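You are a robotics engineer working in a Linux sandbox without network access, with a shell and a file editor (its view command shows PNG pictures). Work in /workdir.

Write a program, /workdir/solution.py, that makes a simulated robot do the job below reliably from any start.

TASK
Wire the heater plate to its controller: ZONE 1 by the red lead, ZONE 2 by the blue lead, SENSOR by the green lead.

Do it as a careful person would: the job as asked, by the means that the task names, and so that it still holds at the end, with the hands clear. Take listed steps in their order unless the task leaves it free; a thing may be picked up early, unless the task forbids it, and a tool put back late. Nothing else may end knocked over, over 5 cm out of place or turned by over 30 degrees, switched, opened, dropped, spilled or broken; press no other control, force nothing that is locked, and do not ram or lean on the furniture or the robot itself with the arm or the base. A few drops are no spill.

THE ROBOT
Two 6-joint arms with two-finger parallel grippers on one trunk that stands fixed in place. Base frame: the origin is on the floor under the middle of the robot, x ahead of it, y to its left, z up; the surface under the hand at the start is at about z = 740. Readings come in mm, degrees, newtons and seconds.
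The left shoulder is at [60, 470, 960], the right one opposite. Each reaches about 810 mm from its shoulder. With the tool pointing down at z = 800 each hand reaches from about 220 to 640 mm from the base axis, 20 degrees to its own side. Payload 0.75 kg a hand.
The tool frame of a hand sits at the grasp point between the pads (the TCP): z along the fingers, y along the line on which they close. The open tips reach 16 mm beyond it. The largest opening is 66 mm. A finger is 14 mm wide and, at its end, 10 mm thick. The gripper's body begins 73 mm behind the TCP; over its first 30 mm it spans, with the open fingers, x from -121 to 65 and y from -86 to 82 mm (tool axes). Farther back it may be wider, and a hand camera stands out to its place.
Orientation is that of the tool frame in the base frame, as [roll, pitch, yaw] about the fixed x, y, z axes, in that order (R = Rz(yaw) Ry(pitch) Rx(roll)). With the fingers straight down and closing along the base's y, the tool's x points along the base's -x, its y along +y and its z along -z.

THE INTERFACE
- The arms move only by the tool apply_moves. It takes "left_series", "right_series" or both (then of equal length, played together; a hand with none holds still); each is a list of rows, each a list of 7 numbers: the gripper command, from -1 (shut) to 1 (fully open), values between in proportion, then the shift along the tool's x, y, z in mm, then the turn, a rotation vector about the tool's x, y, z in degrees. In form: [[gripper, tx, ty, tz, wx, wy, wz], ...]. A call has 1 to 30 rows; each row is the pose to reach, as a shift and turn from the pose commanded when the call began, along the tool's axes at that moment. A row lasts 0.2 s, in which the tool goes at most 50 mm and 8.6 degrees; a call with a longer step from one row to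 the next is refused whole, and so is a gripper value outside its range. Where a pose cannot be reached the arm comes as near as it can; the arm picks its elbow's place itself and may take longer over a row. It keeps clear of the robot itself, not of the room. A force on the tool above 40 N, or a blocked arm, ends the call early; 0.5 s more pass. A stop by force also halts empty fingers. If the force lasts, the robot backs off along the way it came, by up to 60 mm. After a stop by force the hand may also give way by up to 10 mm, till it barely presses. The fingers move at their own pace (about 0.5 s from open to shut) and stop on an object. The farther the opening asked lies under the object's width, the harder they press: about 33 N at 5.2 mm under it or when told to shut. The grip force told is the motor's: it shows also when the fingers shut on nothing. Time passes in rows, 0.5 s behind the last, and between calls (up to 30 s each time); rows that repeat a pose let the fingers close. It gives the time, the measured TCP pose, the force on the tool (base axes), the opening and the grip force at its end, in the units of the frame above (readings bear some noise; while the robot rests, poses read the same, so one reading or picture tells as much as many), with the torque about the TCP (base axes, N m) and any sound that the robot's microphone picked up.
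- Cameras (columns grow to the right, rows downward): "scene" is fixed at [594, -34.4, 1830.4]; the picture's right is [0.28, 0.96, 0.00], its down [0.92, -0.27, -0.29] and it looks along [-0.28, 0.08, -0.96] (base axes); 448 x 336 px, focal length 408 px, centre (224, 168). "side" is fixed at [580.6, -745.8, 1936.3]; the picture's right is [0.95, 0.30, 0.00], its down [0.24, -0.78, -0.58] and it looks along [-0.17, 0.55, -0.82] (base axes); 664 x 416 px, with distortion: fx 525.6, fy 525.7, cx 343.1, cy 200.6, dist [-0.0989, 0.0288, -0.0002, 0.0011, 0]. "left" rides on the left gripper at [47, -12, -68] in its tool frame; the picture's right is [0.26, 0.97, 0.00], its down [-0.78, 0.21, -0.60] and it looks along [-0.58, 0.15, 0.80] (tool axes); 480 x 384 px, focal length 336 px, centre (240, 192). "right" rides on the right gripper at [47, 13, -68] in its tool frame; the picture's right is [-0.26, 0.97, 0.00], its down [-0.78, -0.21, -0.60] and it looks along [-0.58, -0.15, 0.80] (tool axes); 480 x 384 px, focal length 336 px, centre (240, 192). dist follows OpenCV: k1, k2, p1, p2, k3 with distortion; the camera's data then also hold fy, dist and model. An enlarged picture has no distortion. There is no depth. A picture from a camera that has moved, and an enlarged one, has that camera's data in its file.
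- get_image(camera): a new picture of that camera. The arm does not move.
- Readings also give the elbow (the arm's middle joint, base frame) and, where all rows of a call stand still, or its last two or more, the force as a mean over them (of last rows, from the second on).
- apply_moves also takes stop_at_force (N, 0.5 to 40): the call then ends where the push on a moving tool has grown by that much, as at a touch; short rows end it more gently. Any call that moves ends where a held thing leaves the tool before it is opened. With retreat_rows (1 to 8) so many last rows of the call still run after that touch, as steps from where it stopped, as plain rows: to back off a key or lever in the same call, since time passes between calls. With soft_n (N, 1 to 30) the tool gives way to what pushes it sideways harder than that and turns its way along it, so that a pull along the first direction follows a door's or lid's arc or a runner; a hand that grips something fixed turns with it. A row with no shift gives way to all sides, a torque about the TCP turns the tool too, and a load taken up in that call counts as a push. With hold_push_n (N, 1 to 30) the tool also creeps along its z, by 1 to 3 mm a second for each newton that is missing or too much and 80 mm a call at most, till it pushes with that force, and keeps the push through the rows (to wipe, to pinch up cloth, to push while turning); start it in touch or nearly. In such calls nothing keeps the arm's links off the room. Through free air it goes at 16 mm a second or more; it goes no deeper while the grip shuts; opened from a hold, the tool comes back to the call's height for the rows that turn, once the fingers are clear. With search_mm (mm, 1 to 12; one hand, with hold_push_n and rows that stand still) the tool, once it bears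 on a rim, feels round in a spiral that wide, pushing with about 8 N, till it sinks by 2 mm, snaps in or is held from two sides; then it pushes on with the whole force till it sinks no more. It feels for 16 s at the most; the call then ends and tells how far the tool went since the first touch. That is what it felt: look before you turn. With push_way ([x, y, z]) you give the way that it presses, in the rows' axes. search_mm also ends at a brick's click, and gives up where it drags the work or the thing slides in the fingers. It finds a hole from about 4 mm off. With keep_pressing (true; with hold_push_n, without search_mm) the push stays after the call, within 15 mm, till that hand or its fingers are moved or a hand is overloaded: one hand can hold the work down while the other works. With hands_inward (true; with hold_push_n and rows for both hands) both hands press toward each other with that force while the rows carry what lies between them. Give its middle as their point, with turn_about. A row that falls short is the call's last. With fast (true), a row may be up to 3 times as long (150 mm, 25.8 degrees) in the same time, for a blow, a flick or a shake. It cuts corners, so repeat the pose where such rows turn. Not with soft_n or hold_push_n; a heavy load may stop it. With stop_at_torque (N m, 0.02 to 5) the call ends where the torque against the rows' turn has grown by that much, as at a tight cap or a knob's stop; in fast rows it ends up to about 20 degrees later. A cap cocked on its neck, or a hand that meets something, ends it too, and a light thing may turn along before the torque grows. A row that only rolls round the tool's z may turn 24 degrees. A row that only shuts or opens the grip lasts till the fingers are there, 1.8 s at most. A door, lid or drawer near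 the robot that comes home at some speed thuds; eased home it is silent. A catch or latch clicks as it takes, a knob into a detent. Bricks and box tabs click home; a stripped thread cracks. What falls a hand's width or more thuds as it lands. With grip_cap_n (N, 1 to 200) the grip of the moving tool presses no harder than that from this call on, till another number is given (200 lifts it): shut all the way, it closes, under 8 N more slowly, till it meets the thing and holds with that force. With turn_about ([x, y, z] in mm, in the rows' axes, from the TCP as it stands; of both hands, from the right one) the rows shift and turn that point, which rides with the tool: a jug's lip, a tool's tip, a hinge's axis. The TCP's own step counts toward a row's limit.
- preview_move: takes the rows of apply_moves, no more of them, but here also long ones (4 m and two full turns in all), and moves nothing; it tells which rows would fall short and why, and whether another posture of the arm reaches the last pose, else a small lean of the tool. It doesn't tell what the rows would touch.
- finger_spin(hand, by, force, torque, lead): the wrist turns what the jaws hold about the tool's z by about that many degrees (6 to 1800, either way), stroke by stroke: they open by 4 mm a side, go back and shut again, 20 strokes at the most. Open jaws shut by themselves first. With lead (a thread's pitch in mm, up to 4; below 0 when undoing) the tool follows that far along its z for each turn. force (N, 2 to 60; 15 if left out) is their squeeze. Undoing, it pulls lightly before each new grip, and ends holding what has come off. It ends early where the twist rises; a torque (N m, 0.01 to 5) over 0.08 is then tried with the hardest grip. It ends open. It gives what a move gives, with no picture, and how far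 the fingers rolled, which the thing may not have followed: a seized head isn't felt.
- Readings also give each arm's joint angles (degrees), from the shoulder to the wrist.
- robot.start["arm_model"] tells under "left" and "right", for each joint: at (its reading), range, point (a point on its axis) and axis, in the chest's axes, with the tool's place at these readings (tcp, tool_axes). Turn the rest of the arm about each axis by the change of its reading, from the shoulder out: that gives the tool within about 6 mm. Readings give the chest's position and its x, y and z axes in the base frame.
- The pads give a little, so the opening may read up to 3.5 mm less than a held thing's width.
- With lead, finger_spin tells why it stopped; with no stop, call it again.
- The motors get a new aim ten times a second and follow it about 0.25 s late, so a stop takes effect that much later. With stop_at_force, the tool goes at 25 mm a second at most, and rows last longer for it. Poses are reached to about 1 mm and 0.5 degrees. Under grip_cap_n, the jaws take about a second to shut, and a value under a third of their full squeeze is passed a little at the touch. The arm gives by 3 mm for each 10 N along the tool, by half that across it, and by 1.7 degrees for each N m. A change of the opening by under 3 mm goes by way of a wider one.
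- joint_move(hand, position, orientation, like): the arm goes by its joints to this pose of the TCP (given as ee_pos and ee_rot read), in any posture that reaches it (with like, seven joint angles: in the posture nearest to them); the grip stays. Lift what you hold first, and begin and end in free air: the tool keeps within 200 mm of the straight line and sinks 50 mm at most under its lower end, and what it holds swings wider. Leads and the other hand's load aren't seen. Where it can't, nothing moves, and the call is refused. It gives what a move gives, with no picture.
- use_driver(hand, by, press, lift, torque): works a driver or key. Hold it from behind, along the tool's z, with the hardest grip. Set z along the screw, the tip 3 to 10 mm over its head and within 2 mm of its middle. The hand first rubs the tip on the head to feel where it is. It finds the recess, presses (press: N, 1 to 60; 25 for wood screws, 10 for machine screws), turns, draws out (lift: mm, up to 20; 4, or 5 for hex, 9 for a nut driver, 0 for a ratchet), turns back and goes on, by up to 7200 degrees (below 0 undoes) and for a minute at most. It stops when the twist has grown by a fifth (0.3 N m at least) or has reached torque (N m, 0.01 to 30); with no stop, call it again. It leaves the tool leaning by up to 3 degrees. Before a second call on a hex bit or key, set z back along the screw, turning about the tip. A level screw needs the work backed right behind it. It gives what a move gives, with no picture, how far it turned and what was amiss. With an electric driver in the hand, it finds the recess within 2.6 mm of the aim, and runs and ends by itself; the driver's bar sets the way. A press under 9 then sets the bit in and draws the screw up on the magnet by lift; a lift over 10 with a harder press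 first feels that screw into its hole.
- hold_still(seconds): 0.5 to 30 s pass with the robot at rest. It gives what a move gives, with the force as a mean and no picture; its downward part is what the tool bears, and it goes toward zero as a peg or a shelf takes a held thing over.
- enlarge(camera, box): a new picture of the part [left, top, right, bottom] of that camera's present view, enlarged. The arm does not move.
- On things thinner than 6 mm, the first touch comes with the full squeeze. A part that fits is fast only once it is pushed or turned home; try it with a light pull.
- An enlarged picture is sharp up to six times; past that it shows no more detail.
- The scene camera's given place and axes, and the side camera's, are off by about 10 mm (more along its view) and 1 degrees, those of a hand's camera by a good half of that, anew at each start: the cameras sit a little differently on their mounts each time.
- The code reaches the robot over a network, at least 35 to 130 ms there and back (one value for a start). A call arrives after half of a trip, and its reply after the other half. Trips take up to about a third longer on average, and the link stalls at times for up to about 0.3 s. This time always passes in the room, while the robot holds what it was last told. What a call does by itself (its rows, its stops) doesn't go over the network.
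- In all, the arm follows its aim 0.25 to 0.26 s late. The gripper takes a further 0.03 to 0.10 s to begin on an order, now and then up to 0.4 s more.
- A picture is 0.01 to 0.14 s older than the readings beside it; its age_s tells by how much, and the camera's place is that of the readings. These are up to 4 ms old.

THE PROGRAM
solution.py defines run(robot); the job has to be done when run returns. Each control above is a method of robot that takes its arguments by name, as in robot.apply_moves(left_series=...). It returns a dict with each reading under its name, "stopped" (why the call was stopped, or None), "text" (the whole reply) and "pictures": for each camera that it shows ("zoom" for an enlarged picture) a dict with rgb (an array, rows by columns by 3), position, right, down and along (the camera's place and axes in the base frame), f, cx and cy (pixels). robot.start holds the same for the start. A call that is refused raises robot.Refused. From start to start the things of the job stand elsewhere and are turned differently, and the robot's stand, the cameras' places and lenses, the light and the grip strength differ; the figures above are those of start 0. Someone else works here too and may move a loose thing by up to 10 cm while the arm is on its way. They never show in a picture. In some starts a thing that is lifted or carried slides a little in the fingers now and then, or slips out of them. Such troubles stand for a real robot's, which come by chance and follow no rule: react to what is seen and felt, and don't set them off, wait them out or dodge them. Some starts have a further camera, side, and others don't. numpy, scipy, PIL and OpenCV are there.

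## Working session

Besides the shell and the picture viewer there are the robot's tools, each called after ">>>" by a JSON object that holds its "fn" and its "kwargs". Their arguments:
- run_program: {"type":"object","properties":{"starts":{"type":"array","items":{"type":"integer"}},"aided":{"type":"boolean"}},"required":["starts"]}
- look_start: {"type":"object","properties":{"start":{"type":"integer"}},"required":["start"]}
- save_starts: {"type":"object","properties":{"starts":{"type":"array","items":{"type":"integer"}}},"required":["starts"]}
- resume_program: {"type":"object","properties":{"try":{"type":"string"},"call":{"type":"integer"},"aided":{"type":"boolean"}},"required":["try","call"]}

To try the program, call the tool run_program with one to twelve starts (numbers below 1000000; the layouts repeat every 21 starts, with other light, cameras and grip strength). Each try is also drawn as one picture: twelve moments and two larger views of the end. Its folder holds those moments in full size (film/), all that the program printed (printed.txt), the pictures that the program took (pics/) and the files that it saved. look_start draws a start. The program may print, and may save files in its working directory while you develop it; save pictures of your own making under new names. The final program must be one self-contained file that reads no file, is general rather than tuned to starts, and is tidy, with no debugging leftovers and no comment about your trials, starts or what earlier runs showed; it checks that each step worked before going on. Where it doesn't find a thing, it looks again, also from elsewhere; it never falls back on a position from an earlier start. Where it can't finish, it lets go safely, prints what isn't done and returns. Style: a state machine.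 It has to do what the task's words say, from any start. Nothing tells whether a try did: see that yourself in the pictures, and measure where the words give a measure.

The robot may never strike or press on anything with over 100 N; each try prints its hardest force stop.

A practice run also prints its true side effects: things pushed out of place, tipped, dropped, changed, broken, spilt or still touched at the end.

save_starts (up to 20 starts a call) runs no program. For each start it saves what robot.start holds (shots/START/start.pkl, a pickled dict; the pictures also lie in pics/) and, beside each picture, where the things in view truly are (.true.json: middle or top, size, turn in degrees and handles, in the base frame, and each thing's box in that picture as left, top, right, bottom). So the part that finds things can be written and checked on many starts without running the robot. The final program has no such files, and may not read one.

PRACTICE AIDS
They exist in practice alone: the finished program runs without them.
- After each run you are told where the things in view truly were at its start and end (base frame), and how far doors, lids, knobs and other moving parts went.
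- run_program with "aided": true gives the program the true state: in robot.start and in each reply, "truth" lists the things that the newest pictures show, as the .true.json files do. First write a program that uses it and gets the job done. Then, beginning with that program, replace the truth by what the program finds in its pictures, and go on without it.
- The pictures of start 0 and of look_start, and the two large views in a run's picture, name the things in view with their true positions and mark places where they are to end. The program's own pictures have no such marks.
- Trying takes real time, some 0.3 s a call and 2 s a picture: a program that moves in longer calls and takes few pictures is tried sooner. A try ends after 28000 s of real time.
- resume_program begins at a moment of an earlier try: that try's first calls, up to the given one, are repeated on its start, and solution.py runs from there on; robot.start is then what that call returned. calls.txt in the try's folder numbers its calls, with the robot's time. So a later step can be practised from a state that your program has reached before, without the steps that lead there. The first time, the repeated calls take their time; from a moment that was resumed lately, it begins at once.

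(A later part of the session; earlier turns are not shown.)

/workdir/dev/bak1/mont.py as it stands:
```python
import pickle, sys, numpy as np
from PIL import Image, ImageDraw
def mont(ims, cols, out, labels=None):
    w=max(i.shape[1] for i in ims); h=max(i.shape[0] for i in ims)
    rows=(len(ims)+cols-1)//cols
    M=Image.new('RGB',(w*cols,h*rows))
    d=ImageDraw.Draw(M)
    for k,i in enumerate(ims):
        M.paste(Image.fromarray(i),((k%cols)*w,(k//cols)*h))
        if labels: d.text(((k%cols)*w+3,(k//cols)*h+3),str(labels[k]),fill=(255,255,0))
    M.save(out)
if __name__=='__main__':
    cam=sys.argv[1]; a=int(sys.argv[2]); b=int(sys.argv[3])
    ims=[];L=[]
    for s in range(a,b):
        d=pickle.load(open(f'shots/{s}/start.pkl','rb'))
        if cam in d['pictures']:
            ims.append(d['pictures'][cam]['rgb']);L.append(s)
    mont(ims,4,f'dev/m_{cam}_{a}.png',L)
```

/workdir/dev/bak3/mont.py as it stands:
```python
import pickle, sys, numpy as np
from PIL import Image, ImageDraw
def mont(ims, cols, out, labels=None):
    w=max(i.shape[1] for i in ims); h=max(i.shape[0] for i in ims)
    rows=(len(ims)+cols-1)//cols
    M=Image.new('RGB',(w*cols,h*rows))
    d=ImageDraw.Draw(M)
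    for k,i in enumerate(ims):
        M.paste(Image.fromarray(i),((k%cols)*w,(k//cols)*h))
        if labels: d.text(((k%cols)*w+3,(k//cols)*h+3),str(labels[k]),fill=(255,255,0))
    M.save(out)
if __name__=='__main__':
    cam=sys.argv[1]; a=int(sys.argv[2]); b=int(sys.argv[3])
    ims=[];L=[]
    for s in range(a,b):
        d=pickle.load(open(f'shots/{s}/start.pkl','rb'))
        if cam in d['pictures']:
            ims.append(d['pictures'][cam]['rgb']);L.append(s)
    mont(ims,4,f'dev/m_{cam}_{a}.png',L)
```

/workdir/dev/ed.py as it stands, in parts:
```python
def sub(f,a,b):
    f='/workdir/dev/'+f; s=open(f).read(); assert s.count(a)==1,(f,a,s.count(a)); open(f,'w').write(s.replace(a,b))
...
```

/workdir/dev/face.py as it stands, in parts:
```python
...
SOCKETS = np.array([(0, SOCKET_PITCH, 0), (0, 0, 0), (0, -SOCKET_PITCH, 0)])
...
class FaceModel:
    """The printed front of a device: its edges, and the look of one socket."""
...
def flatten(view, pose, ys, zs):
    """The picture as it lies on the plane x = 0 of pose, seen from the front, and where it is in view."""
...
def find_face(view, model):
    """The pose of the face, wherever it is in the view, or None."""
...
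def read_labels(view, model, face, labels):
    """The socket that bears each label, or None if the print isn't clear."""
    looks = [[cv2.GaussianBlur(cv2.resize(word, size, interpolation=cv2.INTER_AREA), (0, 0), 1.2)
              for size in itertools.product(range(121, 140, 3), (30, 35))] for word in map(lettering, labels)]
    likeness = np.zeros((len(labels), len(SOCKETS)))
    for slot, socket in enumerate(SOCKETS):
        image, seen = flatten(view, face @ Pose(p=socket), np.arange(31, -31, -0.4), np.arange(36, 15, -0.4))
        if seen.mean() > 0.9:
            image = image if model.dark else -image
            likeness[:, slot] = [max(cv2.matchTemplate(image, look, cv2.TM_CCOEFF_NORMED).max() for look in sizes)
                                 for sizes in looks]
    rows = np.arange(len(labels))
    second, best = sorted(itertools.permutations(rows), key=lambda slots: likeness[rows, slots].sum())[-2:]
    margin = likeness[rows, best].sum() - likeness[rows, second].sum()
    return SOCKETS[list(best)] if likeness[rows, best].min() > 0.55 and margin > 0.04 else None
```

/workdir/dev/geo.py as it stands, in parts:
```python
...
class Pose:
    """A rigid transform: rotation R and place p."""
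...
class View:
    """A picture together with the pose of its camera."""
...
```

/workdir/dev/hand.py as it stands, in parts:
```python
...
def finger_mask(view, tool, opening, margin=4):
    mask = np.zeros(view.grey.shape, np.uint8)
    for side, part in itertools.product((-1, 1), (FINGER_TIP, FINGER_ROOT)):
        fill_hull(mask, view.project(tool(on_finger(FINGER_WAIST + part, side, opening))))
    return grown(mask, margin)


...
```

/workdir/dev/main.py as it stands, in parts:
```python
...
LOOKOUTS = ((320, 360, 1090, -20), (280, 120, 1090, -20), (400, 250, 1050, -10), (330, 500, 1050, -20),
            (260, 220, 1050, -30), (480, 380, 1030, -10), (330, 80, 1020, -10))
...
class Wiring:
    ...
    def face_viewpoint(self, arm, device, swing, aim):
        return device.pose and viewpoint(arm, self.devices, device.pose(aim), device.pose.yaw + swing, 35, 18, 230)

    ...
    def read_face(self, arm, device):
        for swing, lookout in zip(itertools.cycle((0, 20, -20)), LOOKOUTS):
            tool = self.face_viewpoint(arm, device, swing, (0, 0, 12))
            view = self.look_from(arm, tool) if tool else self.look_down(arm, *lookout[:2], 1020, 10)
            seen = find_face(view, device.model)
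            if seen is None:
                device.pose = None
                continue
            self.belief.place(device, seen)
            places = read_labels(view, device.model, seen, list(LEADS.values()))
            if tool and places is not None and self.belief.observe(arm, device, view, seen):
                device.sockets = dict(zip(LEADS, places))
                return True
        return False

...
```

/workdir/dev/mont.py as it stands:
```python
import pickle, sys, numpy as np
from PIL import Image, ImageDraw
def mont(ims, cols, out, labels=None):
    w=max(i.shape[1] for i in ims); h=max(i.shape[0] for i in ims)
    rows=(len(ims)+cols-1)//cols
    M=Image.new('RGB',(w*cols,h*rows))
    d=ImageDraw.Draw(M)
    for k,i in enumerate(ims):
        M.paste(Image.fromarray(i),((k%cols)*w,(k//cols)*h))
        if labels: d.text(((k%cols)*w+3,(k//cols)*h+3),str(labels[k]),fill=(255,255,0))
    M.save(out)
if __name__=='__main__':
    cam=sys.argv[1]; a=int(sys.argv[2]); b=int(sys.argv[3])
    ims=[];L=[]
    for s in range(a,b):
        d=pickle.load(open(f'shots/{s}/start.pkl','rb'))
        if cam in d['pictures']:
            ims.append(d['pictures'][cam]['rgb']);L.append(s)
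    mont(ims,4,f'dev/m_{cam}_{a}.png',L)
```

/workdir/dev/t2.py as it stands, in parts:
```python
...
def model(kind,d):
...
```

```bash
cd /workdir/dev; cat arm.py; cat world.py; cat t36.py | head -30; ls /workdir/runs | tail -40 | tr '\n' ' '
```

```text
# Degrees by which each joint trails its command before its friction lets it follow, and more for each m of reach.
PLAY = np.array([0.18, 0.56, 0.2, 0.16, 0.27, 0.16])
PLAY_BY_REACH = np.array([0, 1.28, 0.55, 0, 0, 0])
# Degrees from which each joint comes up to a goal that it is to go on from.
RUN_UP = np.array([0.2, 0.7, 0.55, 0.25, 0.3, 0.25])
# Degrees by which each joint gives for each N m.
GIVE = np.array([0.33, 0.22, 0.14, 0.8, 0.33, 0.5])
FULL_OPENING = 66.0
POINTING_DOWN = np.diag([-1.0, 1.0, -1.0])


class Stopped(Exception):
    """A move ended before its goal."""


def leaning(tilt):
    """Fingers down, their tips swung forward by tilt."""
    return turn([0, -tilt, 0]) @ POINTING_DOWN


def picture_pose(picture):
    axes = np.array([picture["right"], picture["down"], picture["along"]]).T
    return Pose(Rotation.from_matrix(axes).as_matrix(), picture["position"])


class Link:
    """The robot, its latest readings and what it has heard."""

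    def __init__(self, robot):
        self.robot, self.reading, self.heard = robot, robot.start, ""

    def play(self, hand, rows, **options):
        self.reading = self.robot.apply_moves(**{hand + "_series": rows}, **options)
        self.heard += str(self.reading.get("heard") or "")
        return self.reading["stopped"]


class Arm:
    """One arm with its camera. Poses are the tool's true ones, as far as they are known."""

    def __init__(self, link, name):
        start = link.reading
        self.link, self.name = link, name
        self.side = 1 if name == "left" else -1
        self.chain = Chain(start["arm_model"][name], Pose(np.array(start["chest axes"]).T, start["chest position"]))
        self.error = Pose()
        self.commanded = self.last_look = self.read
        self.lead = np.zeros(6)
        self.grip = 1.0
        self.open_pictures = [start["pictures"][name]]
        self.mount = self.read.inv() @ picture_pose(self.open_pictures[0])

    @property
    def joints(self):
        return np.array(self.link.reading[self.name + "_joint angles"])[self.chain.used]

    @property
    def read(self):
        return self.chain.as_read(self.joints)

    @property
    def tool(self):
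        pose = self.chain.forward(self.joints)[0]
        return Pose(pose.R @ self.error.R, pose.p + self.error.p)

    @property
    def opening(self):
        return self.link.reading[self.name + "_grip_width"]

    def nudge(self, change):
        self.error = self.error.moved(change[:3], self.tool.R.T @ change[3:])

    def inverse(self, tool, near):
        return self.chain.inverse(Pose(tool.R @ self.error.R.T, tool.p - self.error.p), near)

    def reaches(self, tool):
        joints, miss = self.inverse(tool, self.chain.rest)
        return miss < 1 and np.abs(joints[:, None] - self.chain.limits).min() > 4

    def halfway(self, goal):
        """The pose halfway to the goal, turned the way round that doesn't wind the wrist up."""
        middle, joints = between(self.tool, goal, 0.5), self.inverse(goal, self.chain.rest)[0]
        if abs(joints[-1] - self.joints[-1]) < 120:
            return middle
        return Pose(self.chain.forward((self.joints + joints) / 2)[0].R, middle.p)

    def send(self, rows, **options):
        stopped = self.link.play(self.name, rows, **options)
        if stopped:
            self.commanded, self.lead = self.read, np.zeros(6)
            raise Stopped(stopped)

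    def command(self, aims):
        """Commands these sets of joint angles, one after the other."""
        poses = [self.commanded]
        for aim in aims:
            poses += steps(poses[-1], self.chain.as_read(aim), 45, 8)
        for first in range(1, len(poses), 30):
            part = poses[first:first + 30]
            rows = [self.commanded.inv() @ pose for pose in part]
            rows = [[float(x) for x in (self.grip, *row.p, *turn_of(row.R))] for row in rows]
            self.send(rows)
            self.commanded = part[-1]

    def move(self, *goals, pace=30.0, way=None):
        """Goes through the goals in straight lines, leading each joint by its play.

        With way, the last goal is reached so that the arm is ready to go on in that direction.
        """
        joints, last, aims = self.joints, self.tool, []
        self.commanded = self.chain.as_read(joints + self.lead)
        for goal in goals:
            for pose in steps(last, goal, pace, 6):
                ahead = self.inverse(pose, joints)[0]
                play = PLAY + PLAY_BY_REACH * np.linalg.norm((pose.p - self.chain.shoulder)[:2]) / 1000
                self.lead = play * np.sign(np.where(np.abs(ahead - joints) > 0.03, ahead - joints, self.lead))
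                joints = ahead
                aims.append(joints + self.lead)
            last = goal
        if way is not None:
            self.lead = play * np.sign(np.linalg.solve(self.chain.forward(joints)[1], np.r_[way, 0, 0, 0]))
            behind = -self.lead - np.sign(self.lead) * RUN_UP
            aims[-1:] = [joints + behind + (self.lead - behind) * share for share in (0, 0, 0, 0.45, 0.75, 0.9, 1)]
        self.command(aims)

    def press(self, goal, force):
        """Goes on to a near goal, and bears on what it meets there with that force."""
        joints = self.inverse(goal, self.joints)[0]
        torques = np.degrees(self.chain.forward(joints)[1][:3].T @ force) / 1000
        self.command([joints + self.lead + GIVE * torques])

    def relax(self):
        self.lead = np.zeros(6)
        self.command([self.joints])

    def set_opening(self, width):
        grip = float(np.clip(2 * width / FULL_OPENING - 1, -1, 1))
        if grip != self.grip:
            self.grip = grip
            self.send([[grip, 0, 0, 0, 0, 0, 0]])

    def pinch(self):
        """Sinks till the fingertips bear lightly on the table, and shuts them there."""
        rows = [[grip, 0, 0, 0, 0, 0, 0] for grip in [self.grip] * 14 + [-1.0] * 4]
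        with contextlib.suppress(Stopped):
            self.send(rows, hold_push_n=3, push_way=(-self.tool.R[2]).tolist())
        self.set_opening(0)

    def calibrate(self):
        mount, quality = calibrate_mount(self.open_pictures, self.mount, self.opening)
        if quality > 0.5:
            self.mount = mount

    def picture(self):
        return self.link.robot.get_image(camera=self.name)["pictures"][self.name]

    def view_of(self, picture):
        view = View(picture, self.tool @ self.mount)
        view.hidden = finger_mask(view, self.tool, self.opening)
        return view

    def look(self):
        return self.view_of(self.picture())


class Device:
    """A box with three labelled sockets in its front."""

    def __init__(self, name, model, size):
        self.name, self.model = name, model
        depth, width, height = size
        self.box = np.array([(0, -width / 2, TABLE_Z - SOCKET_Z), (depth, width / 2, TABLE_Z + height - SOCKET_Z)])
        self.pose = None
        self.sockets = {}
        self.seated = set()

    def nudge(self, change):
        if self.pose is not None:
            self.pose = self.pose.moved(change[:3], change[3:])

    def socket(self, colour):
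        return self.pose @ Pose(p=self.sockets[colour])

    def gap(self, points):
        """The least distance of the points from the box and the plugs in it; negative inside."""
        if self.pose is None:
            return np.inf
        points = self.pose.inv()(points)
        outside = np.maximum(self.box[0] - points, points - self.box[1])
        gaps = [np.linalg.norm(np.maximum(outside, 0), axis=1) + np.minimum(outside.max(1), 0)]
        for colour in self.seated:
            offset = points - self.sockets[colour]
            offset[:, 0] -= offset[:, 0].clip(-50, 0)
            gaps.append(np.linalg.norm(offset, axis=1) - PLUG_RADIUS)
        return np.min(gaps)


class Belief:
    """A Kalman filter over the devices' poses, the joints' offsets and what error is left in the hands' poses."""

    def __init__(self, arms, devices):
        priors = dict.fromkeys(arms + devices, (5, 5, 5, 1, 1, 1))
        priors.update((arm.chain, (1.3, 0.9, 1.1, 3, 2, 2.4)) for arm in arms)
        self.rows = {member: slice(6 * k, 6 * k + 6) for k, member in enumerate(priors)}
        self.covariance = variances(*np.concatenate(list(priors.values())))

    def place(self, device, seen):
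        """Starts afresh with a device that stands on the table about where it was seen."""
        device.pose = level((*seen.p[:2], SOCKET_Z), seen.yaw)
        rows = self.rows[device]
        self.covariance[rows] = self.covariance[:, rows] = 0
        self.covariance[rows, rows] = variances(25, 25, 0.5, 0.2, 0.2, 10)

    def observe(self, arm, device, view, seen=None):
        """Corrects hand and device by a picture of the face; False if the face isn't where expected."""
        shift, rotvec = map(np.linalg.norm, np.split(arm.last_look.way_to(arm.read), 2))
        drift = [min(0.6 + 0.025 * shift + 0.06 * rotvec, 5)] * 3 + [min(0.15 + 0.002 * shift + 0.01 * rotvec, 1)] * 3
        self.covariance[self.rows[arm], self.rows[arm]] += variances(*drift)
        arm.last_look = arm.read

        effect = np.zeros((6, len(self.covariance)))
        effect[:, self.rows[device]] = np.eye(6)
        effect[:, self.rows[arm]] = -np.eye(6)
        effect[:, self.rows[arm]][:3, 3:] = np.radians(np.cross(np.eye(3), device.pose.p - arm.tool.p))
        effect[:, self.rows[arm.chain]] = effect[:, self.rows[arm]] @ arm.chain.forward(arm.joints)[1]
        before = effect @ self.covariance @ effect.T
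        if seen is None:
            pose, after, agreeing, in_view = track_face(view, device.model, device.pose, before)
        else:
            pose, after, agreeing, in_view = fit_face(view, device.model, seen, device.pose, before, (3, 2, 2), 2.5)
        if agreeing < max(16, 0.55 * in_view):
            return False

        gain = self.covariance @ effect.T @ np.linalg.inv(before)
        change = gain @ device.pose.way_to(pose)
        self.covariance -= gain @ (before - after) @ gain.T
        for member, rows in self.rows.items():
            member.nudge(change[rows])
        view.pose = arm.tool @ arm.mount
        return True


LEADS = {"red": "ZONE 1", "blue": "ZONE 2", "green": "SENSOR"}
LEAD_LENGTH = 530.0
BOW_MARGIN = 55.0
OPEN_X, OPEN_Y = (290, 470), (-390, 480)


def lead_line(a, b):
    """How a lead runs between plugs with these poses, seen from above."""
    t = np.linspace(0, 1, 30)[:, None]
    weights = np.hstack([(1 - t) ** 3, 3 * (1 - t) ** 2 * t, 3 * (1 - t) * t ** 2, t ** 3])
    for bulge in range(60, 400, 20):
        guides = [BOOT_END, BOOT_END - (bulge, 0, 0)]
        line = weights @ np.r_[a(guides), b(guides[::-1])][:, :2]
        if np.linalg.norm(np.diff(line, axis=0), axis=1).sum() > LEAD_LENGTH:
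            break
    return line


def nearness(places, others, scale):
    return sum(np.exp(-(cdist(places, other).min() / scale) ** 2) for other in others)


class Leads:
    """Where the loose plugs were last seen, and from that how the leads lie."""

    def __init__(self, devices):
        self.devices = devices
        self.loose = {colour: [] for colour in LEADS}

    def seated(self, colour):
        return [device.socket(colour) for device in self.devices if colour in device.seated]

    def all_known(self):
        return all(len(self.loose[colour] + self.seated(colour)) == 2 for colour in LEADS)

    def remember(self, colour, plug):
        self.forget(colour, plug)
        farthest_first = sorted(self.loose[colour], key=lambda other: -distance(other, plug))
        self.loose[colour] = ([plug] + farthest_first)[:2 - len(self.seated(colour))]

    def forget(self, colour, plug):
        self.loose[colour] = [other for other in self.loose[colour] if distance(other, plug) > 130]

    def bow_gap(self, colour, plug):
        """How far a plug lies outside the bow that this lead makes once it is wired."""
        a, b = (device.socket(colour) for device in self.devices)
        outline = np.r_[[a.p[:2]], lead_line(a, b), [b.p[:2]]].astype(np.float32)
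        return -cv2.pointPolygonTest(outline, plug(MIDDLE)[:2].tolist(), True)

    def under_bow(self, colour):
        """The plugs of later leads that this one would cover, with their colours."""
        later = list(LEADS)[list(LEADS).index(colour) + 1:]
        return [(other, plug) for other in later for plug in self.loose[other] if self.bow_gap(colour, plug) < BOW_MARGIN]

    def laying_cost(self, colour, plug):
        """A function that rates new poses for this plug: best near by, in the open, its lead on no other plug."""
        earlier = list(LEADS)[:list(LEADS).index(colour)]
        ends = {other: self.loose[other] + self.seated(other) for other in LEADS}
        far_ends = [end for end in ends.pop(colour) if distance(end, plug) > 130][-1:]
        lines = [lead_line(*pair) for pair in ends.values() if len(pair) == 2]
        plugs = [[end(MIDDLE)[:2]] for other in ends for end in self.loose[other]]

        def cost(spot):
            place = [spot(MIDDLE)[:2]]
            total = distance(spot, plug) / 100 + angle_between(spot, plug) / 30
            total += 14 * nearness(place, plugs, 60) + 5 * nearness(place, lines, 35)
            total += sum(20 * np.exp(-device.gap([spot.p]) / 40) for device in self.devices)
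            for gap in (max(self.bow_gap(other, spot), -20) for other in earlier):
                total += 30 * np.exp(-gap / 35) + 6 * (gap < BOW_MARGIN + 10)
            for end in far_ends:
                span, old_span = (np.linalg.norm(pose(BOOT_END) - end(BOOT_END)) for pose in (spot, plug))
                total += 12 * nearness(lead_line(spot, end), plugs, 45)
                if self.seated(colour):
                    total += max(span - LEAD_LENGTH + 80, 0) / 3
                else:
                    total += max(span - old_span - 10, 0) / 12 + max(old_span - span, 0) / 50
            return total

        return cost

    def spots(self, colour, plug):
        """The places to lay this plug, with their costs, best first."""
        cost = self.laying_cost(colour, plug)
        grid = itertools.product(range(OPEN_X[0], OPEN_X[1] + 1, 30), range(OPEN_Y[0], OPEN_Y[1] + 1, 30), (-55, -28, 0, 28, 55))
        spots = [level((x, y, LYING_Z), yaw) for x, y, yaw in grid]
        return sorted(((cost(spot), spot) for spot in spots if 50 < distance(spot, plug) < 330), key=lambda s: s[0])

    def hidden_end(self, colour, pieces):
        """Where a plug that isn't seen should be: past that piece of its lead that is farthest from the other end."""
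        other = (self.seated(colour) + self.loose[colour] + pieces)[0]
        last = max(pieces, key=lambda piece: distance(piece @ Pose(p=(30, 0, 0)), other))
        return last @ Pose(p=(np.clip(LEAD_LENGTH + 60 - distance(last, other), 70, 250), 0, 0))

    def hauls(self, colour, plug, piece):
        """Shifts of a piece of the lead, with their costs: low for those that draw its plug into the open."""
        cost, length = self.laying_cost(colour, plug), distance(piece, plug)
        stiffness = np.exp(-(length / 170) ** 2)
        for size, heading in itertools.product((70, 130, 220, 340), range(0, 360, 20)):
            shift = size * turn([0, 0, heading])[:, 0]
            spot = piece.moved(shift)
            drawn = max(distance(spot, plug) - length, 0) * unit(spot.p - plug.p)
            end = plug.moved(stiffness * shift + (1 - stiffness) * drawn)
            outside = np.linalg.norm(end.p[:2] - np.clip(end.p[:2], *np.transpose([OPEN_X, OPEN_Y])))
            taut = sum(max(distance(spot, socket) + length - LEAD_LENGTH, 0) for socket in self.seated(colour))
            yield cost(end) + length / 30 + (outside + taut + max(60 - distance(end, plug), 0)) / 3, shift
from tl import *
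import re
def test(run,n,L=None):
    L=L or loadlog(run); a={d['n']:d for k,h,d in L if k=='pic'}[n]
    tool=Pose(*a['tool']); v=View(a['picture'],tool@Pose(*a['mount'])); held=Pose(*a['held']); c=a['colour']
    out=[]
    for pitch in (0,-22,22,-45,45):
        pivot=Pose(p=(0,0,9)); g=tool@pivot@Pose(turn([0,pitch,0]))@pivot.inv()@held
        reaches=np.maximum(np.array([6,4,2,1,0])*v.f/v.depth(g.p),2)
        p,q=fit_plug(v,c,g,variances(4,4,4,4,4,4),reaches)
        out.append('%3d:q%.2f t%3.0f'%(pitch,q,np.degrees(np.arcsin(p.R[2,0]))))
    t=min([t for t in a['truth'] if t['name']==c+' plug'],key=lambda t:np.linalg.norm(t['centre']-tool.p))
    print(run,n,'T%3d'%(t['tilt']-90),' | '.join(out))
for run,n in (('018_start19',122),('018_start8',15),('022_start30',53),('023_start12',17),('023_start2',18),('018_start14',57),('018_start4',98),('022_start31',68),('022_start33',58),('022_start33',69),('023_start35',71),('023_start35',70),('023_start14',54),('020_start22',101),('019_start24',53),('018_start4',126),('022_start30',60)):
    test(run,n)
021_start15 021_start17 021_start22 021_start3 022_start22 022_start26 022_start28 022_start29 022_start30 022_start31 022_start32 022_start33 022_start34 022_start35 022_start37 022_start39 023_start0 023_start1 023_start11 023_start12 023_start14 023_start2 023_start20 023_start26 023_start35 023_start5 023_start6 023_start7 024_start10 024_start13 024_start15 024_start16 024_start17 024_start18 024_start19 024_start2 024_start3 024_start4 024_start8 024_start9 
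```

```bash
cd /workdir/dev; cat > t40.py <<'E'
from tl import *
import os
MODELS=[FaceModel(False,-42,84),FaceModel(True,-44.2,36)]
labels=["ZONE 1","ZONE 2","SENSOR"]
def like(view, model, face):
    looks = [[cv2.GaussianBlur(cv2.resize(word, size, interpolation=cv2.INTER_AREA), (0, 0), 1.2)
              for size in itertools.product(range(121, 140, 3), (30, 35))] for word in map(lettering, labels)]
    L=np.zeros((3,3)); S=[]
    for slot, socket in enumerate(SOCKETS):
        image, seen = flatten(view, face @ Pose(p=socket), np.arange(31, -31, -0.4), np.arange(36, 15, -0.4))
        S.append(seen.mean())
        image = image if model.dark else -image
        L[:, slot] = [max(cv2.matchTemplate(image, look, cv2.TM_CCOEFF_NORMED).max() for look in sizes) for sizes in looks]
    return L,np.array(S)
for run in sys.argv[1:]:
  for d in sorted(glob.glob(f'/workdir/runs/{run}*')):
    if not os.path.exists(d+'/log.pkl'): continue
    L=pickle.load(open(d+'/log.pkl','rb'))
    for k,h,a in L:
        if k=='pic' and a['state']=='read_faces':
            tool=Pose(*a['tool']); v=View(a['picture'],tool@Pose(*a['mount'])); v.hidden=finger_mask(v,tool,a['opening'])
            for mi,m in enumerate(MODELS):
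                f=find_face(v,m)
                if f is not None:
                    Lk,S=like(v,m,f)
                    rows=np.arange(3)
                    second,best=sorted(itertools.permutations(rows),key=lambda s:Lk[rows,s].sum())[-2:]
                    print(os.path.basename(d),a['n'],h,mi,'face',f.p.round(),round(f.yaw),'tool',tool.p.round(),round((tool@Pose(np.diag([-1,1,-1]))).yaw),'seen',S,'best',np.array(best),Lk[rows,best],'margin %.2f'%(Lk[rows,best].sum()-Lk[rows,second].sum()))
E
time python3 t40.py 024 
```

```text
024_start10 0 left 0 face [540. 150. 792.] 3 tool [441. 165. 911.] 5 seen [1. 1. 1.] best [0 1 2] [0.94 0.93 0.93] margin 0.11
024_start10 1 right 1 face [493. -74. 782.] 4 tool [ 393. -140.  906.] 5 seen [0.73 1.   1.  ] best [2 0 1] [0.92 0.7  0.91] margin 0.08
024_start10 2 right 1 face [495. -74. 782.] 4 tool [ 394. -115.  910.] 23 seen [1. 1. 1.] best [2 0 1] [0.93 0.92 0.91] margin 0.08
024_start13 0 left 0 face [546. 213. 786.] 2 tool [451. 211. 900.] 2 seen [1. 1. 1.] best [0 1 2] [0.92 0.91 0.92] margin 0.11
024_start13 1 right 1 face [ 564. -104.  787.] 29 tool [ 468. -132.  908.] 29 seen [1. 1. 1.] best [2 0 1] [0.91 0.92 0.92] margin 0.07
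024_start15 0 left 0 face [564. 192. 785.] -17 tool [459. 220. 908.] -16 seen [1. 1. 1.] best [0 1 2] [0.92 0.92 0.92] margin 0.10
024_start15 1 right 1 face [589. -79. 773.] -7 tool [480. -77. 899.] 9 seen [0.81 1.   1.  ] best [2 0 1] [0.93 0.86 0.93] margin 0.08
024_start15 2 right 1 face [592. -78. 779.] -7 tool [ 489. -101.  908.] 13 seen [0.9 1.  1. ] best [2 0 1] [0.94 0.93 0.92] margin 0.08
024_start15 3 right 1 face [587. -77. 769.] -6 tool [490. -57. 898.] -11 seen [1. 1. 1.] best [2 0 1] [0.94 0.91 0.93] margin 0.09
024_start16 0 left 0 face [549.  65. 788.] -3 tool [463.  66. 901.] -2 seen [1. 1. 1.] best [0 1 2] [0.94 0.93 0.93] margin 0.11
024_start16 1 right 1 face [ 542. -204.  783.] 14 tool [ 451. -242.  905.] 12 seen [0.98 1.   1.  ] best [2 0 1] [0.92 0.92 0.92] margin 0.08
024_start17 0 left 0 face [542. 197. 779.] -2 tool [430. 191. 909.] -3 seen [1. 1. 1.] best [0 1 2] [0.89 0.88 0.9 ] margin 0.10
024_start17 1 right 1 face [491. -97. 762.] -3 tool [360. -57. 909.] 2 seen [1. 1. 1.] best [2 0 1] [0.93 0.93 0.93] margin 0.07
024_start18 0 left 0 face [559. 161. 784.] -20 tool [462. 185. 906.] -20 seen [1. 1. 1.] best [0 1 2] [0.9  0.89 0.9 ] margin 0.10
024_start18 1 right 1 face [ 568. -137.  784.] -5 tool [ 468. -110.  907.] -5 seen [1. 1. 1.] best [2 0 1] [0.92 0.91 0.93] margin 0.08
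024_start19 0 left 0 face [529. 223. 784.] -1 tool [422. 209. 913.] 0 seen [1.   1.   0.99] best [0 1 2] [0.94 0.93 0.93] margin 0.11
024_start19 1 right 1 face [549. -81. 778.] -20 tool [ 422. -104.  906.] -18 seen [0.89 1.   1.  ] best [2 0 1] [0.93 0.92 0.93] margin 0.07
024_start19 2 right 1 face [548. -79. 777.] -20 tool [452. -82. 909.] -1 seen [1. 1. 1.] best [2 0 1] [0.94 0.92 0.91] margin 0.07
024_start2 0 left 0 face [556. 218. 781.] 6 tool [464. 198. 902.] 5 seen [1. 1. 1.] best [0 1 2] [0.91 0.9  0.91] margin 0.11
024_start2 1 right 1 face [475. -60. 779.] 0 tool [365. -54. 903.] 2 seen [1. 1. 1.] best [2 0 1] [0.93 0.92 0.94] margin 0.07
024_start3 0 left 0 face [527. 277. 766.] 21 tool [408. 217. 902.] 16 seen [1.   1.   0.99] best [0 1 2] [0.91 0.9  0.9 ] margin 0.11
024_start3 1 right 1 face [557. -52. 790.] 18 tool [477. -89. 900.] 16 seen [1. 1. 1.] best [2 0 1] [0.93 0.91 0.92] margin 0.08
024_start4 0 left 0 face [510. 158. 793.] 7 tool [437. 153. 898.] 10 seen [1. 1. 1.] best [0 1 2] [0.92 0.91 0.92] margin 0.11
024_start4 1 right 1 face [ 592. -135.  783.] 13 tool [ 492. -152.  906.] 14 seen [1. 1. 1.] best [2 0 1] [0.93 0.93 0.94] margin 0.07
024_start8 0 left 0 face [576.  65. 793.] 21 tool [467.  60. 907.] 7 seen [1.   1.   0.52] best [0 1 2] [0.89 0.89 0.55] margin 0.09
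024_start8 1 left 0 face [575.  67. 792.] 21 tool [464.  37. 911.] 11 seen [1.   1.   0.81] best [0 1 2] [0.9  0.89 0.82] margin 0.10
024_start8 2 left 0 face [575.  65. 792.] 21 tool [456.  58. 910.] 2 seen [1.   1.   0.78] best [0 1 2] [0.9  0.89 0.81] margin 0.09
024_start8 3 left 0 face [576.  67. 792.] 21 tool [460.  46. 913.] 6 seen [1.   1.   0.82] best [0 1 2] [0.9  0.9  0.85] margin 0.10
024_start8 4 left 0 face [575.  67. 792.] 21 tool [459.  36. 907.] 11 seen [1.   1.   0.75] best [0 1 2] [0.89 0.89 0.77] margin 0.10
024_start8 5 left 0 face [575.  66. 791.] 21 tool [460.  58. 916.] 2 seen [1.   1.   0.87] best [0 1 2] [0.9 0.9 0.9] margin 0.09
024_start8 6 left 0 face [575.  66. 791.] 21 tool [457.  45. 910.] 6 seen [1.   1.   0.85] best [0 1 2] [0.9  0.89 0.88] margin 0.10
024_start8 7 right 0 face [561.  92. 795.] 25 tool [458.  29. 875.] 22 seen [0.29 0.95 1.  ] best [0 1 2] [0.37 0.91 0.91] margin 0.06
024_start8 8 right 0 face [567.  84. 789.] 24 tool [489.  20. 899.] 45 seen [0.62 1.   1.  ] best [0 1 2] [0.55 0.9  0.91] margin 0.10
024_start8 9 right 0 face [564.  91. 796.] 24 tool [449.  49. 880.] 19 seen [0.56 1.   1.  ] best [0 1 2] [0.63 0.91 0.91] margin 0.10
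024_start8 10 right 0 face [563.  92. 795.] 25 tool [452.  43. 877.] 24 seen [0.47 1.   0.87] best [0 1 2] [0.52 0.9  0.9 ] margin 0.10
024_start8 11 right 0 face [567.  84. 790.] 24 tool [485.  24. 902.] 44 seen [0.71 1.   1.  ] best [0 1 2] [0.67 0.9  0.9 ] margin 0.11
024_start8 12 right 0 face [564.  90. 796.] 24 tool [453.  50. 878.] 19 seen [0.53 1.   0.97] best [0 1 2] [0.6  0.91 0.91] margin 0.10
024_start8 13 right 0 face [563.  91. 795.] 25 tool [452.  44. 882.] 24 seen [0.67 1.   0.85] best [0 1 2] [0.68 0.91 0.88] margin 0.11
024_start9 0 left 0 face [513. 101. 783.] 8 tool [425.  77. 895.] 7 seen [1. 1. 1.] best [0 1 2] [0.93 0.92 0.92] margin 0.11
024_start9 1 right 1 face [ 480. -163.  782.] -3 tool [ 357. -152.  904.] 0 seen [0.95 1.   1.  ] best [2 0 1] [0.93 0.93 0.94] margin 0.07
real	2m51.427s
user	2m47.986s
sys	0m3.647s
```

```bash
cd /workdir/dev; rm -rf bak5; mkdir bak5; cp geo.py hand.py plug.py face.py kin.py arm.py world.py plan.py main.py dbg.py bak5/; python3 - <<'E'
from ed import *
sub('face.py','if seen.mean() > 0.9:','if seen.mean() > 0.7:')
sub('face.py','.min() > 0.55 and margin > 0.04','.min() > 0.65 and margin > 0.045')
sub('main.py','''        for swing, lookout in zip(itertools.cycle((0, 20, -20)), LOOKOUTS):
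            tool = self.face_viewpoint(arm, device, swing, (0, 0, 12))
''','''        for (swing, height), lookout in zip(itertools.cycle(((0, 12), (20, 30), (-20, 30))), LOOKOUTS):
            tool = self.face_viewpoint(arm, device, swing, (0, 0, height))
''')
E
cat plug.py kin.py; cat an.py; cat seg.sh
```

```text
# A plug's frame lies in the front of its barrel, with x toward the pin. Outlines are (x, radius).
PLUG_RADIUS = 9.5
PIN_LENGTH = 12.0
LYING_Z = TABLE_Z + PLUG_RADIUS
BARREL = ((0, 8.8), (-0.8, 9.5), (-28, 9.5), (-32, 7.0))
BOOT = ((-32, 4.9), (-44, 3.9))
PIN = ((0, 5.0), (PIN_LENGTH, 5.0))
MIDDLE = np.array([-16.0, 0, 0])
BOOT_END = np.array([BOOT[1][0], 0, 0])
TINTS = {"red": (1, -1.35, 0), "blue": (0, -0.9, 1), "green": (-0.6, 1, -0.45)}


def rings(outline, count=48):
    angle = np.linspace(0, 2 * np.pi, count, endpoint=False)
    return np.concatenate([np.c_[np.full(count, x), r * np.cos(angle), r * np.sin(angle)] for x, r in outline])


def tint(view, colour):
    """How much of a lead's colour each pixel has."""
    return np.maximum(view.rgb @ np.array(TINTS[colour], np.float32), 0)


def colour_mask(view, colour):
    return tint(view, colour) > 0.24 * view.rgb.max(2) + 4


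def lead_mask(view, but=None):
    """Where leads and their plugs are in the picture, but for those of one colour."""
    return grown(np.any([colour_mask(view, colour) for colour in TINTS if colour != but], 0), 2)


def silhouette(view, pose, outline, count):
    """Model points spread evenly round a turned body's outline, and their image normals."""
    points = rings(outline)
    pixels = view.project(pose(points))
    order = cv2.convexHull(pixels.astype(np.float32), returnPoints=False)[:, 0]
    order = np.r_[order, order[0]]
    points, pixels = points[order], pixels[order]
    way = np.r_[0, np.cumsum(np.linalg.norm(np.diff(pixels, axis=0), axis=1))]
    at = (np.arange(count) + 0.5) / count * way[-1]
    piece = np.searchsorted(way, at) - 1
    share = ((at - way[piece]) / (way[piece + 1] - way[piece]))[:, None]
    along = unit(pixels[piece + 1] - pixels[piece])
    normals = np.c_[along[:, 1], -along[:, 0]]
    normals *= np.sign(((pixels[piece] - pixels.mean(0)) * normals).sum(1))[:, None]
    return points[piece] + (points[piece + 1] - points[piece]) * share, normals


def boot_seam(view, pose, count):
    """The arc where the dark boot meets the barrel, as seen from behind, with normals toward the boot."""
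    eye = pose.inv()(view.pose.p)
    angle = np.arctan2(eye[2], eye[1]) + np.radians(np.linspace(-85, 85, count))
    radial = np.c_[0 * angle, np.cos(angle), np.sin(angle)]
    points = np.array([BOOT[0][0], 0, 0]) + BOOT[0][1] * radial
    tangents = np.cross([1, 0, 0], radial)
    return points, image_normals(view, pose(points), tangents @ pose.R.T, -radial @ pose.R.T)[1]


def fit_plug(view, colour, guess, covariance, reaches):
    """A plug's pose from its barrel's outline, with the share of that outline that agrees."""
    image, mask = tint(view, colour), colour_mask(view, colour).astype(np.float32)
    others, counts = lead_mask(view, colour), []

    def edges(pose, points, normals, reach, hidden):
        pixels = view.project(pose(points))
        offsets, strength = edge_offsets(image, pixels, normals, reach, -1)
        found = pixels + offsets[:, None] * normals
        good = view.sees(found, hidden | others) & (strength > 4)
        good &= (sample(mask, found - 2.5 * normals) > 0.5) & (sample(mask, found + 3.5 * normals) < 0.5)
        counts.append(len(points) - 0.6 * (view.sees(pixels) & ~view.sees(pixels, others)).sum())
        return view, points[good], normals[good], found[good]

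    def match(pose, reach):
        counts.clear()
        behind = pose.inv()(view.pose.p)[0] - BOOT[0][0]
        covered = np.zeros(image.shape, np.uint8)
        fill_hull(covered, view.project(pose(rings(BOOT if behind < 16 else PIN, 16))))
        yield edges(pose, *silhouette(view, pose, BARREL, 100), reach, view.hidden | grown(covered, 2))
        if behind < -0.5 * view.depth(pose.p) and view.depth(pose.p) < 0.6 * view.f:
            yield edges(pose, *boot_seam(view, pose, 24), reach, view.hidden)

    pose, _, agreeing = fit_pose(guess, match, guess, covariance, reaches)
    return pose, agreeing / sum(counts)


def track_plug(view, colour, guesses, covariance):
    """The pose of a plug that is within some millimetres of one of the guesses, or None."""
    reaches = np.maximum(np.array([6, 4, 2, 1, 0]) * view.f / view.depth(guesses[0].p), 2)
    pose, quality = max((fit_plug(view, colour, guess, covariance, reaches) for guess in guesses), key=lambda fit: fit[1])
    return pose if quality > 0.3 else None


def find_plugs(view, colour, way=(0, 0, 0)):
    """The poses of the plugs of one colour that lie in full view; in doubt, they point along way."""
    mask = colour_mask(view, colour)
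    mask |= lead_mask(view, colour) & ~grown(~grown(mask, 9), 9)
    gap = cv2.distanceTransform(np.pad(mask, 1).astype(np.uint8), cv2.DIST_L2, 5)[1:-1, 1:-1]
    grid = np.stack(np.meshgrid(np.arange(mask.shape[1]), np.arange(mask.shape[0])), -1)
    ground = view.on_level(grid, LYING_Z)
    scale = view.f / view.depth(ground)
    thick = np.where((gap > 2.5) & (scale > 0.4), gap / scale, 0)
    colourful = mask.astype(np.float32)
    found = []
    for _ in range(5):
        row, col = np.unravel_index(thick.argmax(), thick.shape)
        if thick[row, col] < 5.0:
            break
        middle, size = ground[row, col], scale[row, col]
        thick[np.linalg.norm(grid - [col, row], axis=-1) < 24 * size] = 0
        if view.hidden[row, col]:
            continue
        guess = best_plug_guess(view, colourful, middle, way)
        pose = track_plug(view, colour, [guess], variances(60, 60, 0.05 * view.depth(middle), 4, 4, 30))
        if pose and view.sees(view.project(pose([(8, 0, 0), (-40, 0, 0)]))).all():
            found.append(pose)
    return found


def best_plug_guess(view, colourful, middle, way):
    """The level pose near a coloured blob that best explains barrel, boot and lead."""
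    barrel = np.array([(x, y, 0) for x in (-3, -9, -16, -23, -28) for y in (-6, 0, 6)], float)
    beside = np.array([(x, y, 0) for x in (-5, -14, -24) for y in (-15, 15)] + [(8, 0, 0), (16, 0, 0)], float)
    boot = np.array([(x, 0, 0) for x in (-38, -40.5, -43)], float)
    lead = np.array([(x, 0, -0.5) for x in (-50, -54)], float)
    poses = [level(middle, yaw) @ Pose(p=(16 + shift, 0, 0))
             for yaw in range(0, 360, 8) for shift in (-8, -4, 0, 4, 8)]

    def at(points):
        return view.project(np.array([pose(points) for pose in poses]))

    around = np.median(sample(view.grey, at(beside)))
    dark = np.clip(2 - 3 * view.rgb.max(2) / (around + 1), 0, 1) * ~view.hidden
    score = (2 * sample(colourful, at(barrel)).mean(1) - sample(colourful, at(beside)).mean(1)
             + sample(dark, at(boot)).mean(1) + 0.4 * sample(colourful, at(lead)).mean(1))
    return poses[np.argmax(score + [0.3 * pose.R[:, 0] @ way for pose in poses])]


def crossing_lead(view, plug, colour):
    """The colour of a lead that is where the fingers would take the plug, and its side of the plug; or None."""
    zone = np.zeros(view.grey.shape, np.uint8)
    fill_hull(zone, view.project(plug(np.r_[rings(BARREL, 12), list(itertools.product((-22, -6), (-17, 17), [-6]))])))
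    found = {other: np.argwhere(colour_mask(view, other) & (zone > 0) & ~view.hidden) for other in TINTS if other != colour}
    other = max(found, key=lambda other: len(found[other]))
    if len(found[other]) < 0.05 * zone.sum():
        return None
    place = view.on_level(found[other].mean(0)[::-1], plug.p[2] + 15)
    return other, np.sign(plug.inv()(place)[1])


def find_lead_pieces(view, colour):
    """Level poses along a lead, either way round, wherever it runs straight and clear of plugs and other leads."""
    own, others = (view.on_level(np.argwhere(mask & ~view.hidden)[:, ::-1], TABLE_Z)[:, :2]
                   for mask in (colour_mask(view, colour), lead_mask(view, colour)))
    own, pieces = np.unique(own.round(), axis=0), []
    for seed in 20 * np.unique((own[np.abs(own).max(1) < 800] / 20).round(), axis=0):
        near = own[np.linalg.norm(own - seed, axis=1) < 30]
        if len(near) < 20 or np.any(np.linalg.norm(others - near.mean(0), axis=1) < 28):
            continue
        (across, along), ((_, dx), (_, dy)) = np.linalg.eigh(np.cov(near.T))
        if across < 3.3 ** 2 and along > 13 ** 2:
            pieces += [level((*near.mean(0), LYING_Z), np.degrees(np.arctan2(dy, dx)) + half) for half in (0, 180)]
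    return pieces


class Chain:
    """An arm's kinematics, from the robot's own model of it and the offsets found in its joints' readings."""

    def __init__(self, model, chest):
        self.used = [i for i, axis in enumerate(model["axis"]) if np.linalg.norm(axis) > 0.5]
        self.rest = np.array(model["at"])[self.used]
        self.offsets = np.zeros(len(self.used))
        self.limits = np.array(model["range"])[self.used]
        self.points = chest(np.array(model["point"])[self.used])
        self.axes = unit(np.array(model["axis"])[self.used]) @ chest.R.T
        axes = Rotation.from_matrix(np.array(model["tool_axes"]).T).as_matrix()
        self.tool = chest @ Pose(axes, model["tcp"])
        self.shoulder = self.points[1]
        self.wrist = self.tool.inv()(self.points[4])
        self.upper_arm, self.forearm = np.linalg.norm(np.diff(self.points[[1, 2, 4]], axis=0), axis=1)

    def nudge(self, change):
        self.offsets += change

    def as_read(self, joints):
        """The tool's pose as the robot reads it."""
        return self.forward(joints - self.offsets)[0]

    def stretch(self, tool):
        """How far the wrist is from the shoulder."""
        return np.linalg.norm(tool(self.wrist) - self.shoulder)

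    def wrist_angles(self, tool):
        """By how many degrees the wrist is bent, and the forearm rolled, with the elbow up."""
        along, stretch = unit(tool(self.wrist) - self.shoulder), self.stretch(tool)
        under = unit(along * along[2] - UP)
        dip = np.arccos(np.clip((stretch ** 2 + self.forearm ** 2 - self.upper_arm ** 2) / (2 * stretch * self.forearm), -1, 1))
        a, b, aside = np.array([along, under, np.cross(along, under)]) @ tool.R[:, 2]
        ahead, inward = a * np.cos(dip) + b * np.sin(dip), b * np.cos(dip) - a * np.sin(dip)
        bend, roll = np.degrees([np.arccos(np.clip(ahead, -1, 1)), np.arctan2(abs(aside), inward)])
        return bend - max(self.offsets[4], 0), roll

    def forward(self, joints):
        """The tool's pose, and its motion (mm, degrees) for each degree of each joint."""
        carried, points, axes = Pose(), [], []
        for point, axis, angle in zip(self.points, self.axes, joints + self.offsets - self.rest):
            points.append(carried(point))
            axes.append(carried.R @ axis)
            R = turn(axis * angle)
            carried = carried @ Pose(R, point - R @ point)
        tool = carried @ self.tool
        return tool, np.r_[np.radians(np.cross(axes, tool.p - np.array(points))).T, np.array(axes).T]

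    def inverse(self, target, joints):
        """Joint angles near the given ones that reach the target, and by how much they miss it."""
        scale = np.array([1, 1, 1, 4, 4, 4.0])
        for _ in range(25):
            tool, jacobian = self.forward(joints)
            miss = tool.way_to(target) * scale
            if np.linalg.norm(miss) < 0.02:
                break
            jacobian = jacobian * scale[:, None]
            step = np.linalg.solve(jacobian.T @ jacobian + 0.02 * np.eye(6), jacobian.T @ miss)
            joints = np.clip(joints + step * min(1, 20 / np.abs(step).max()), *self.limits.T)
        return joints, np.linalg.norm(miss)
"""anomalies of runs: an.py 017"""
import sys,glob,re
for f in sorted(glob.glob(f'/workdir/runs/{sys.argv[1]}*/log.txt')):
    out=[];job='';last=None
    L=[re.sub(r' +',' ',l.rstrip()).replace('[ ','[').replace('heater plate','H').replace('controller','C') for l in open(f)]
    pic=0;st='';prev=''
    for l in L:
        m=re.match(r' #(\d+)',l)
        if m: pic=int(m.group(1))
        if re.match('[A-Z_]+ ',l): prev,st=st,l.split()[0]
        if l.startswith('PLAN'):
            j=' '.join(l.split()[4:])
            if j!=job: job=j; out.append(f'\n  [{j} #{pic+1}]')
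        if l.startswith(('SEARCH','SET_DOWN','RECOVER','CAP','Traceback','FIND_LEAD','DRAW')): out.append(f'{st}@{pic}')
        elif l.startswith('DESCEND') and '(' in l: out.append('wedge@%d'%pic)
        elif l.startswith('PUSH'): out.append('push')
        elif l.startswith('HOVER'): out.append('h('+' '.join(l.split()[4:9]).replace('[','').replace(']','').replace('left','L').replace('right','R')+')')
        elif l.startswith('CHOOSE') and prev=='LOCATE': out.append('NOTLOCATED@%d'%pic)
        elif ' False' in l and 'face' not in l: out.append(f'{l.split()[1]}?{st.lower()}@{pic}')
        elif l.startswith(' heard'):
            if 'thud' in l: out.append('THUD')
            if 'stopped' in l or 'left the' in l: out.append(('F40' if 'force' in l else 'SLIP' if 'held' in l or 'left the' in l else 'STOP:'+l[:90])+':'+st.lower())
            if 'snap' in l: out.append('snap')
        elif l.startswith(' width') and not 15<float(l.split()[1])<20: out.append('W'+l.split()[1])
    print(f.split('/')[-2],' '.join(out))
#!/bin/sh
cat /workdir/runs/$1/log.txt | sed -E 's/ +/ /g; s/\[ /[/g; s/heater plate/H/; s/controller/C/; s/ True//; s/ err .*(off)/ \1/; s/ err .*$//; s/array//; s/np.float64//; s/ call [0-9]+//' | cut -c1-140 | sed -n "/#$2 /,/#$3 /p" | grep -v -E "^LOCATE|^CHOOSE|!!|^RELEASE|^VERIFY|^PLAN|^DESCEND [0-9]+s$|^GRIP"
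```

```bash
cd /workdir/dev; python3 an.py 024_start4; grep -n "socket blue" ../runs/024_start4/log.txt; python3 an.py 024_start18; grep -n "socket blue" ../runs/024_start18/log.txt; ls ../runs/024_start4 ../runs/024_start4/film
```

```text
024_start4 
  [blue H ASIDE #12] h(R 28 16 0 0) SET_DOWN@17 
  [red C #22] h(L 45 -16 0 0) push snap 
  [red H #33] h(R 34 0 0 0) push push snap 
  [blue C #50] h(L 28 0 0 180) SET_DOWN@55 h(L 28 0 0 0) push snap 
  [blue H #67] h(R 28 0 -12 0) push push snap 
  [green C #84] h(L 16 0 0 0) push snap 
  [green H #94] h(R 16 0 0 0) push snap
184:  #66 socket blue True [-0.7 -0.1  0.6] q0.68 T[489. 178. 785.] y8 t0
234:  #79 socket blue True [-1.8  0.1  0.6] q0.67 T[558. -76. 784.] y157 t2
317:  #104 socket blue True [-2.6 -0.2  1. ] q0.73 T[558. -76. 784.] y158 t2
321:  #105 socket blue True [-0.7 -0.   0.8] q0.84 T[489. 178. 785.] y8 t1
024_start18 
  [blue C ASIDE #12] h(L 22 0 0 0) SET_DOWN@17 
  [red C #22] h(L 28 0 0 0) push snap 
  [red H #32] h(R 28 0 0 0) 
  [blue H ASIDE #34] h(R 22 0 0 0) SET_DOWN@39 SLIP:set_down RECOVER@39 
  [red H #44] h(R 28 0 0 0) 
  [blue H ASIDE #46] h(R 22 0 0 0) SET_DOWN@51 
  [red H #56] h(R 28 0 0 0) push snap 
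  [blue H #70] h(R 34 0 0 0) push snap 
  [blue C #82] h(L 28 0 0 0) F40:descend RECOVER@85 h(L 40 0 0 0) held?grip@91 RECOVER@91 SLIP:recover RECOVER@91 h(L 28 0 0 0) push snap 
  [green C #110] h(L 34 0 0 180) SET_DOWN@115 h(L 22 0 0 0) push snap 
  [green H #126] h(R 10 0 -12 0) held?grip@131 RECOVER@131 SLIP:recover RECOVER@131 h(R 10 0 -12 0) SET_DOWN@141 h(R 28 0 0 0) push snap
217:  #81 socket blue True [-1.5  0.1  0.8] q0.73 T[558. -81. 784.] y-6 t2
286:  #105 socket blue True [-1.5 -0.2  0.3] q0.77 T[539. 167. 784.] y-27 t2
422:  #152 socket blue True [-1.1 -0.   0.5] q0.69 T[558. -81. 784.] y-6 t2
426:  #153 socket blue True [-0.6  0.  -0.2] q0.73 T[539. 167. 784.] y-24 t1
../runs/024_start4:
calls.txt
film
film.png
log.pkl
log.txt
pics
printed.txt
solution.py

../runs/024_start4/film:
00_0s.png
01_27s.png
02_58s.png
03_76s.png
04_100s.png
05_135s.png
06_169s.png
07_215s.png
08_270s.png
09_318s.png
10_394s.png
11_468s.png
```

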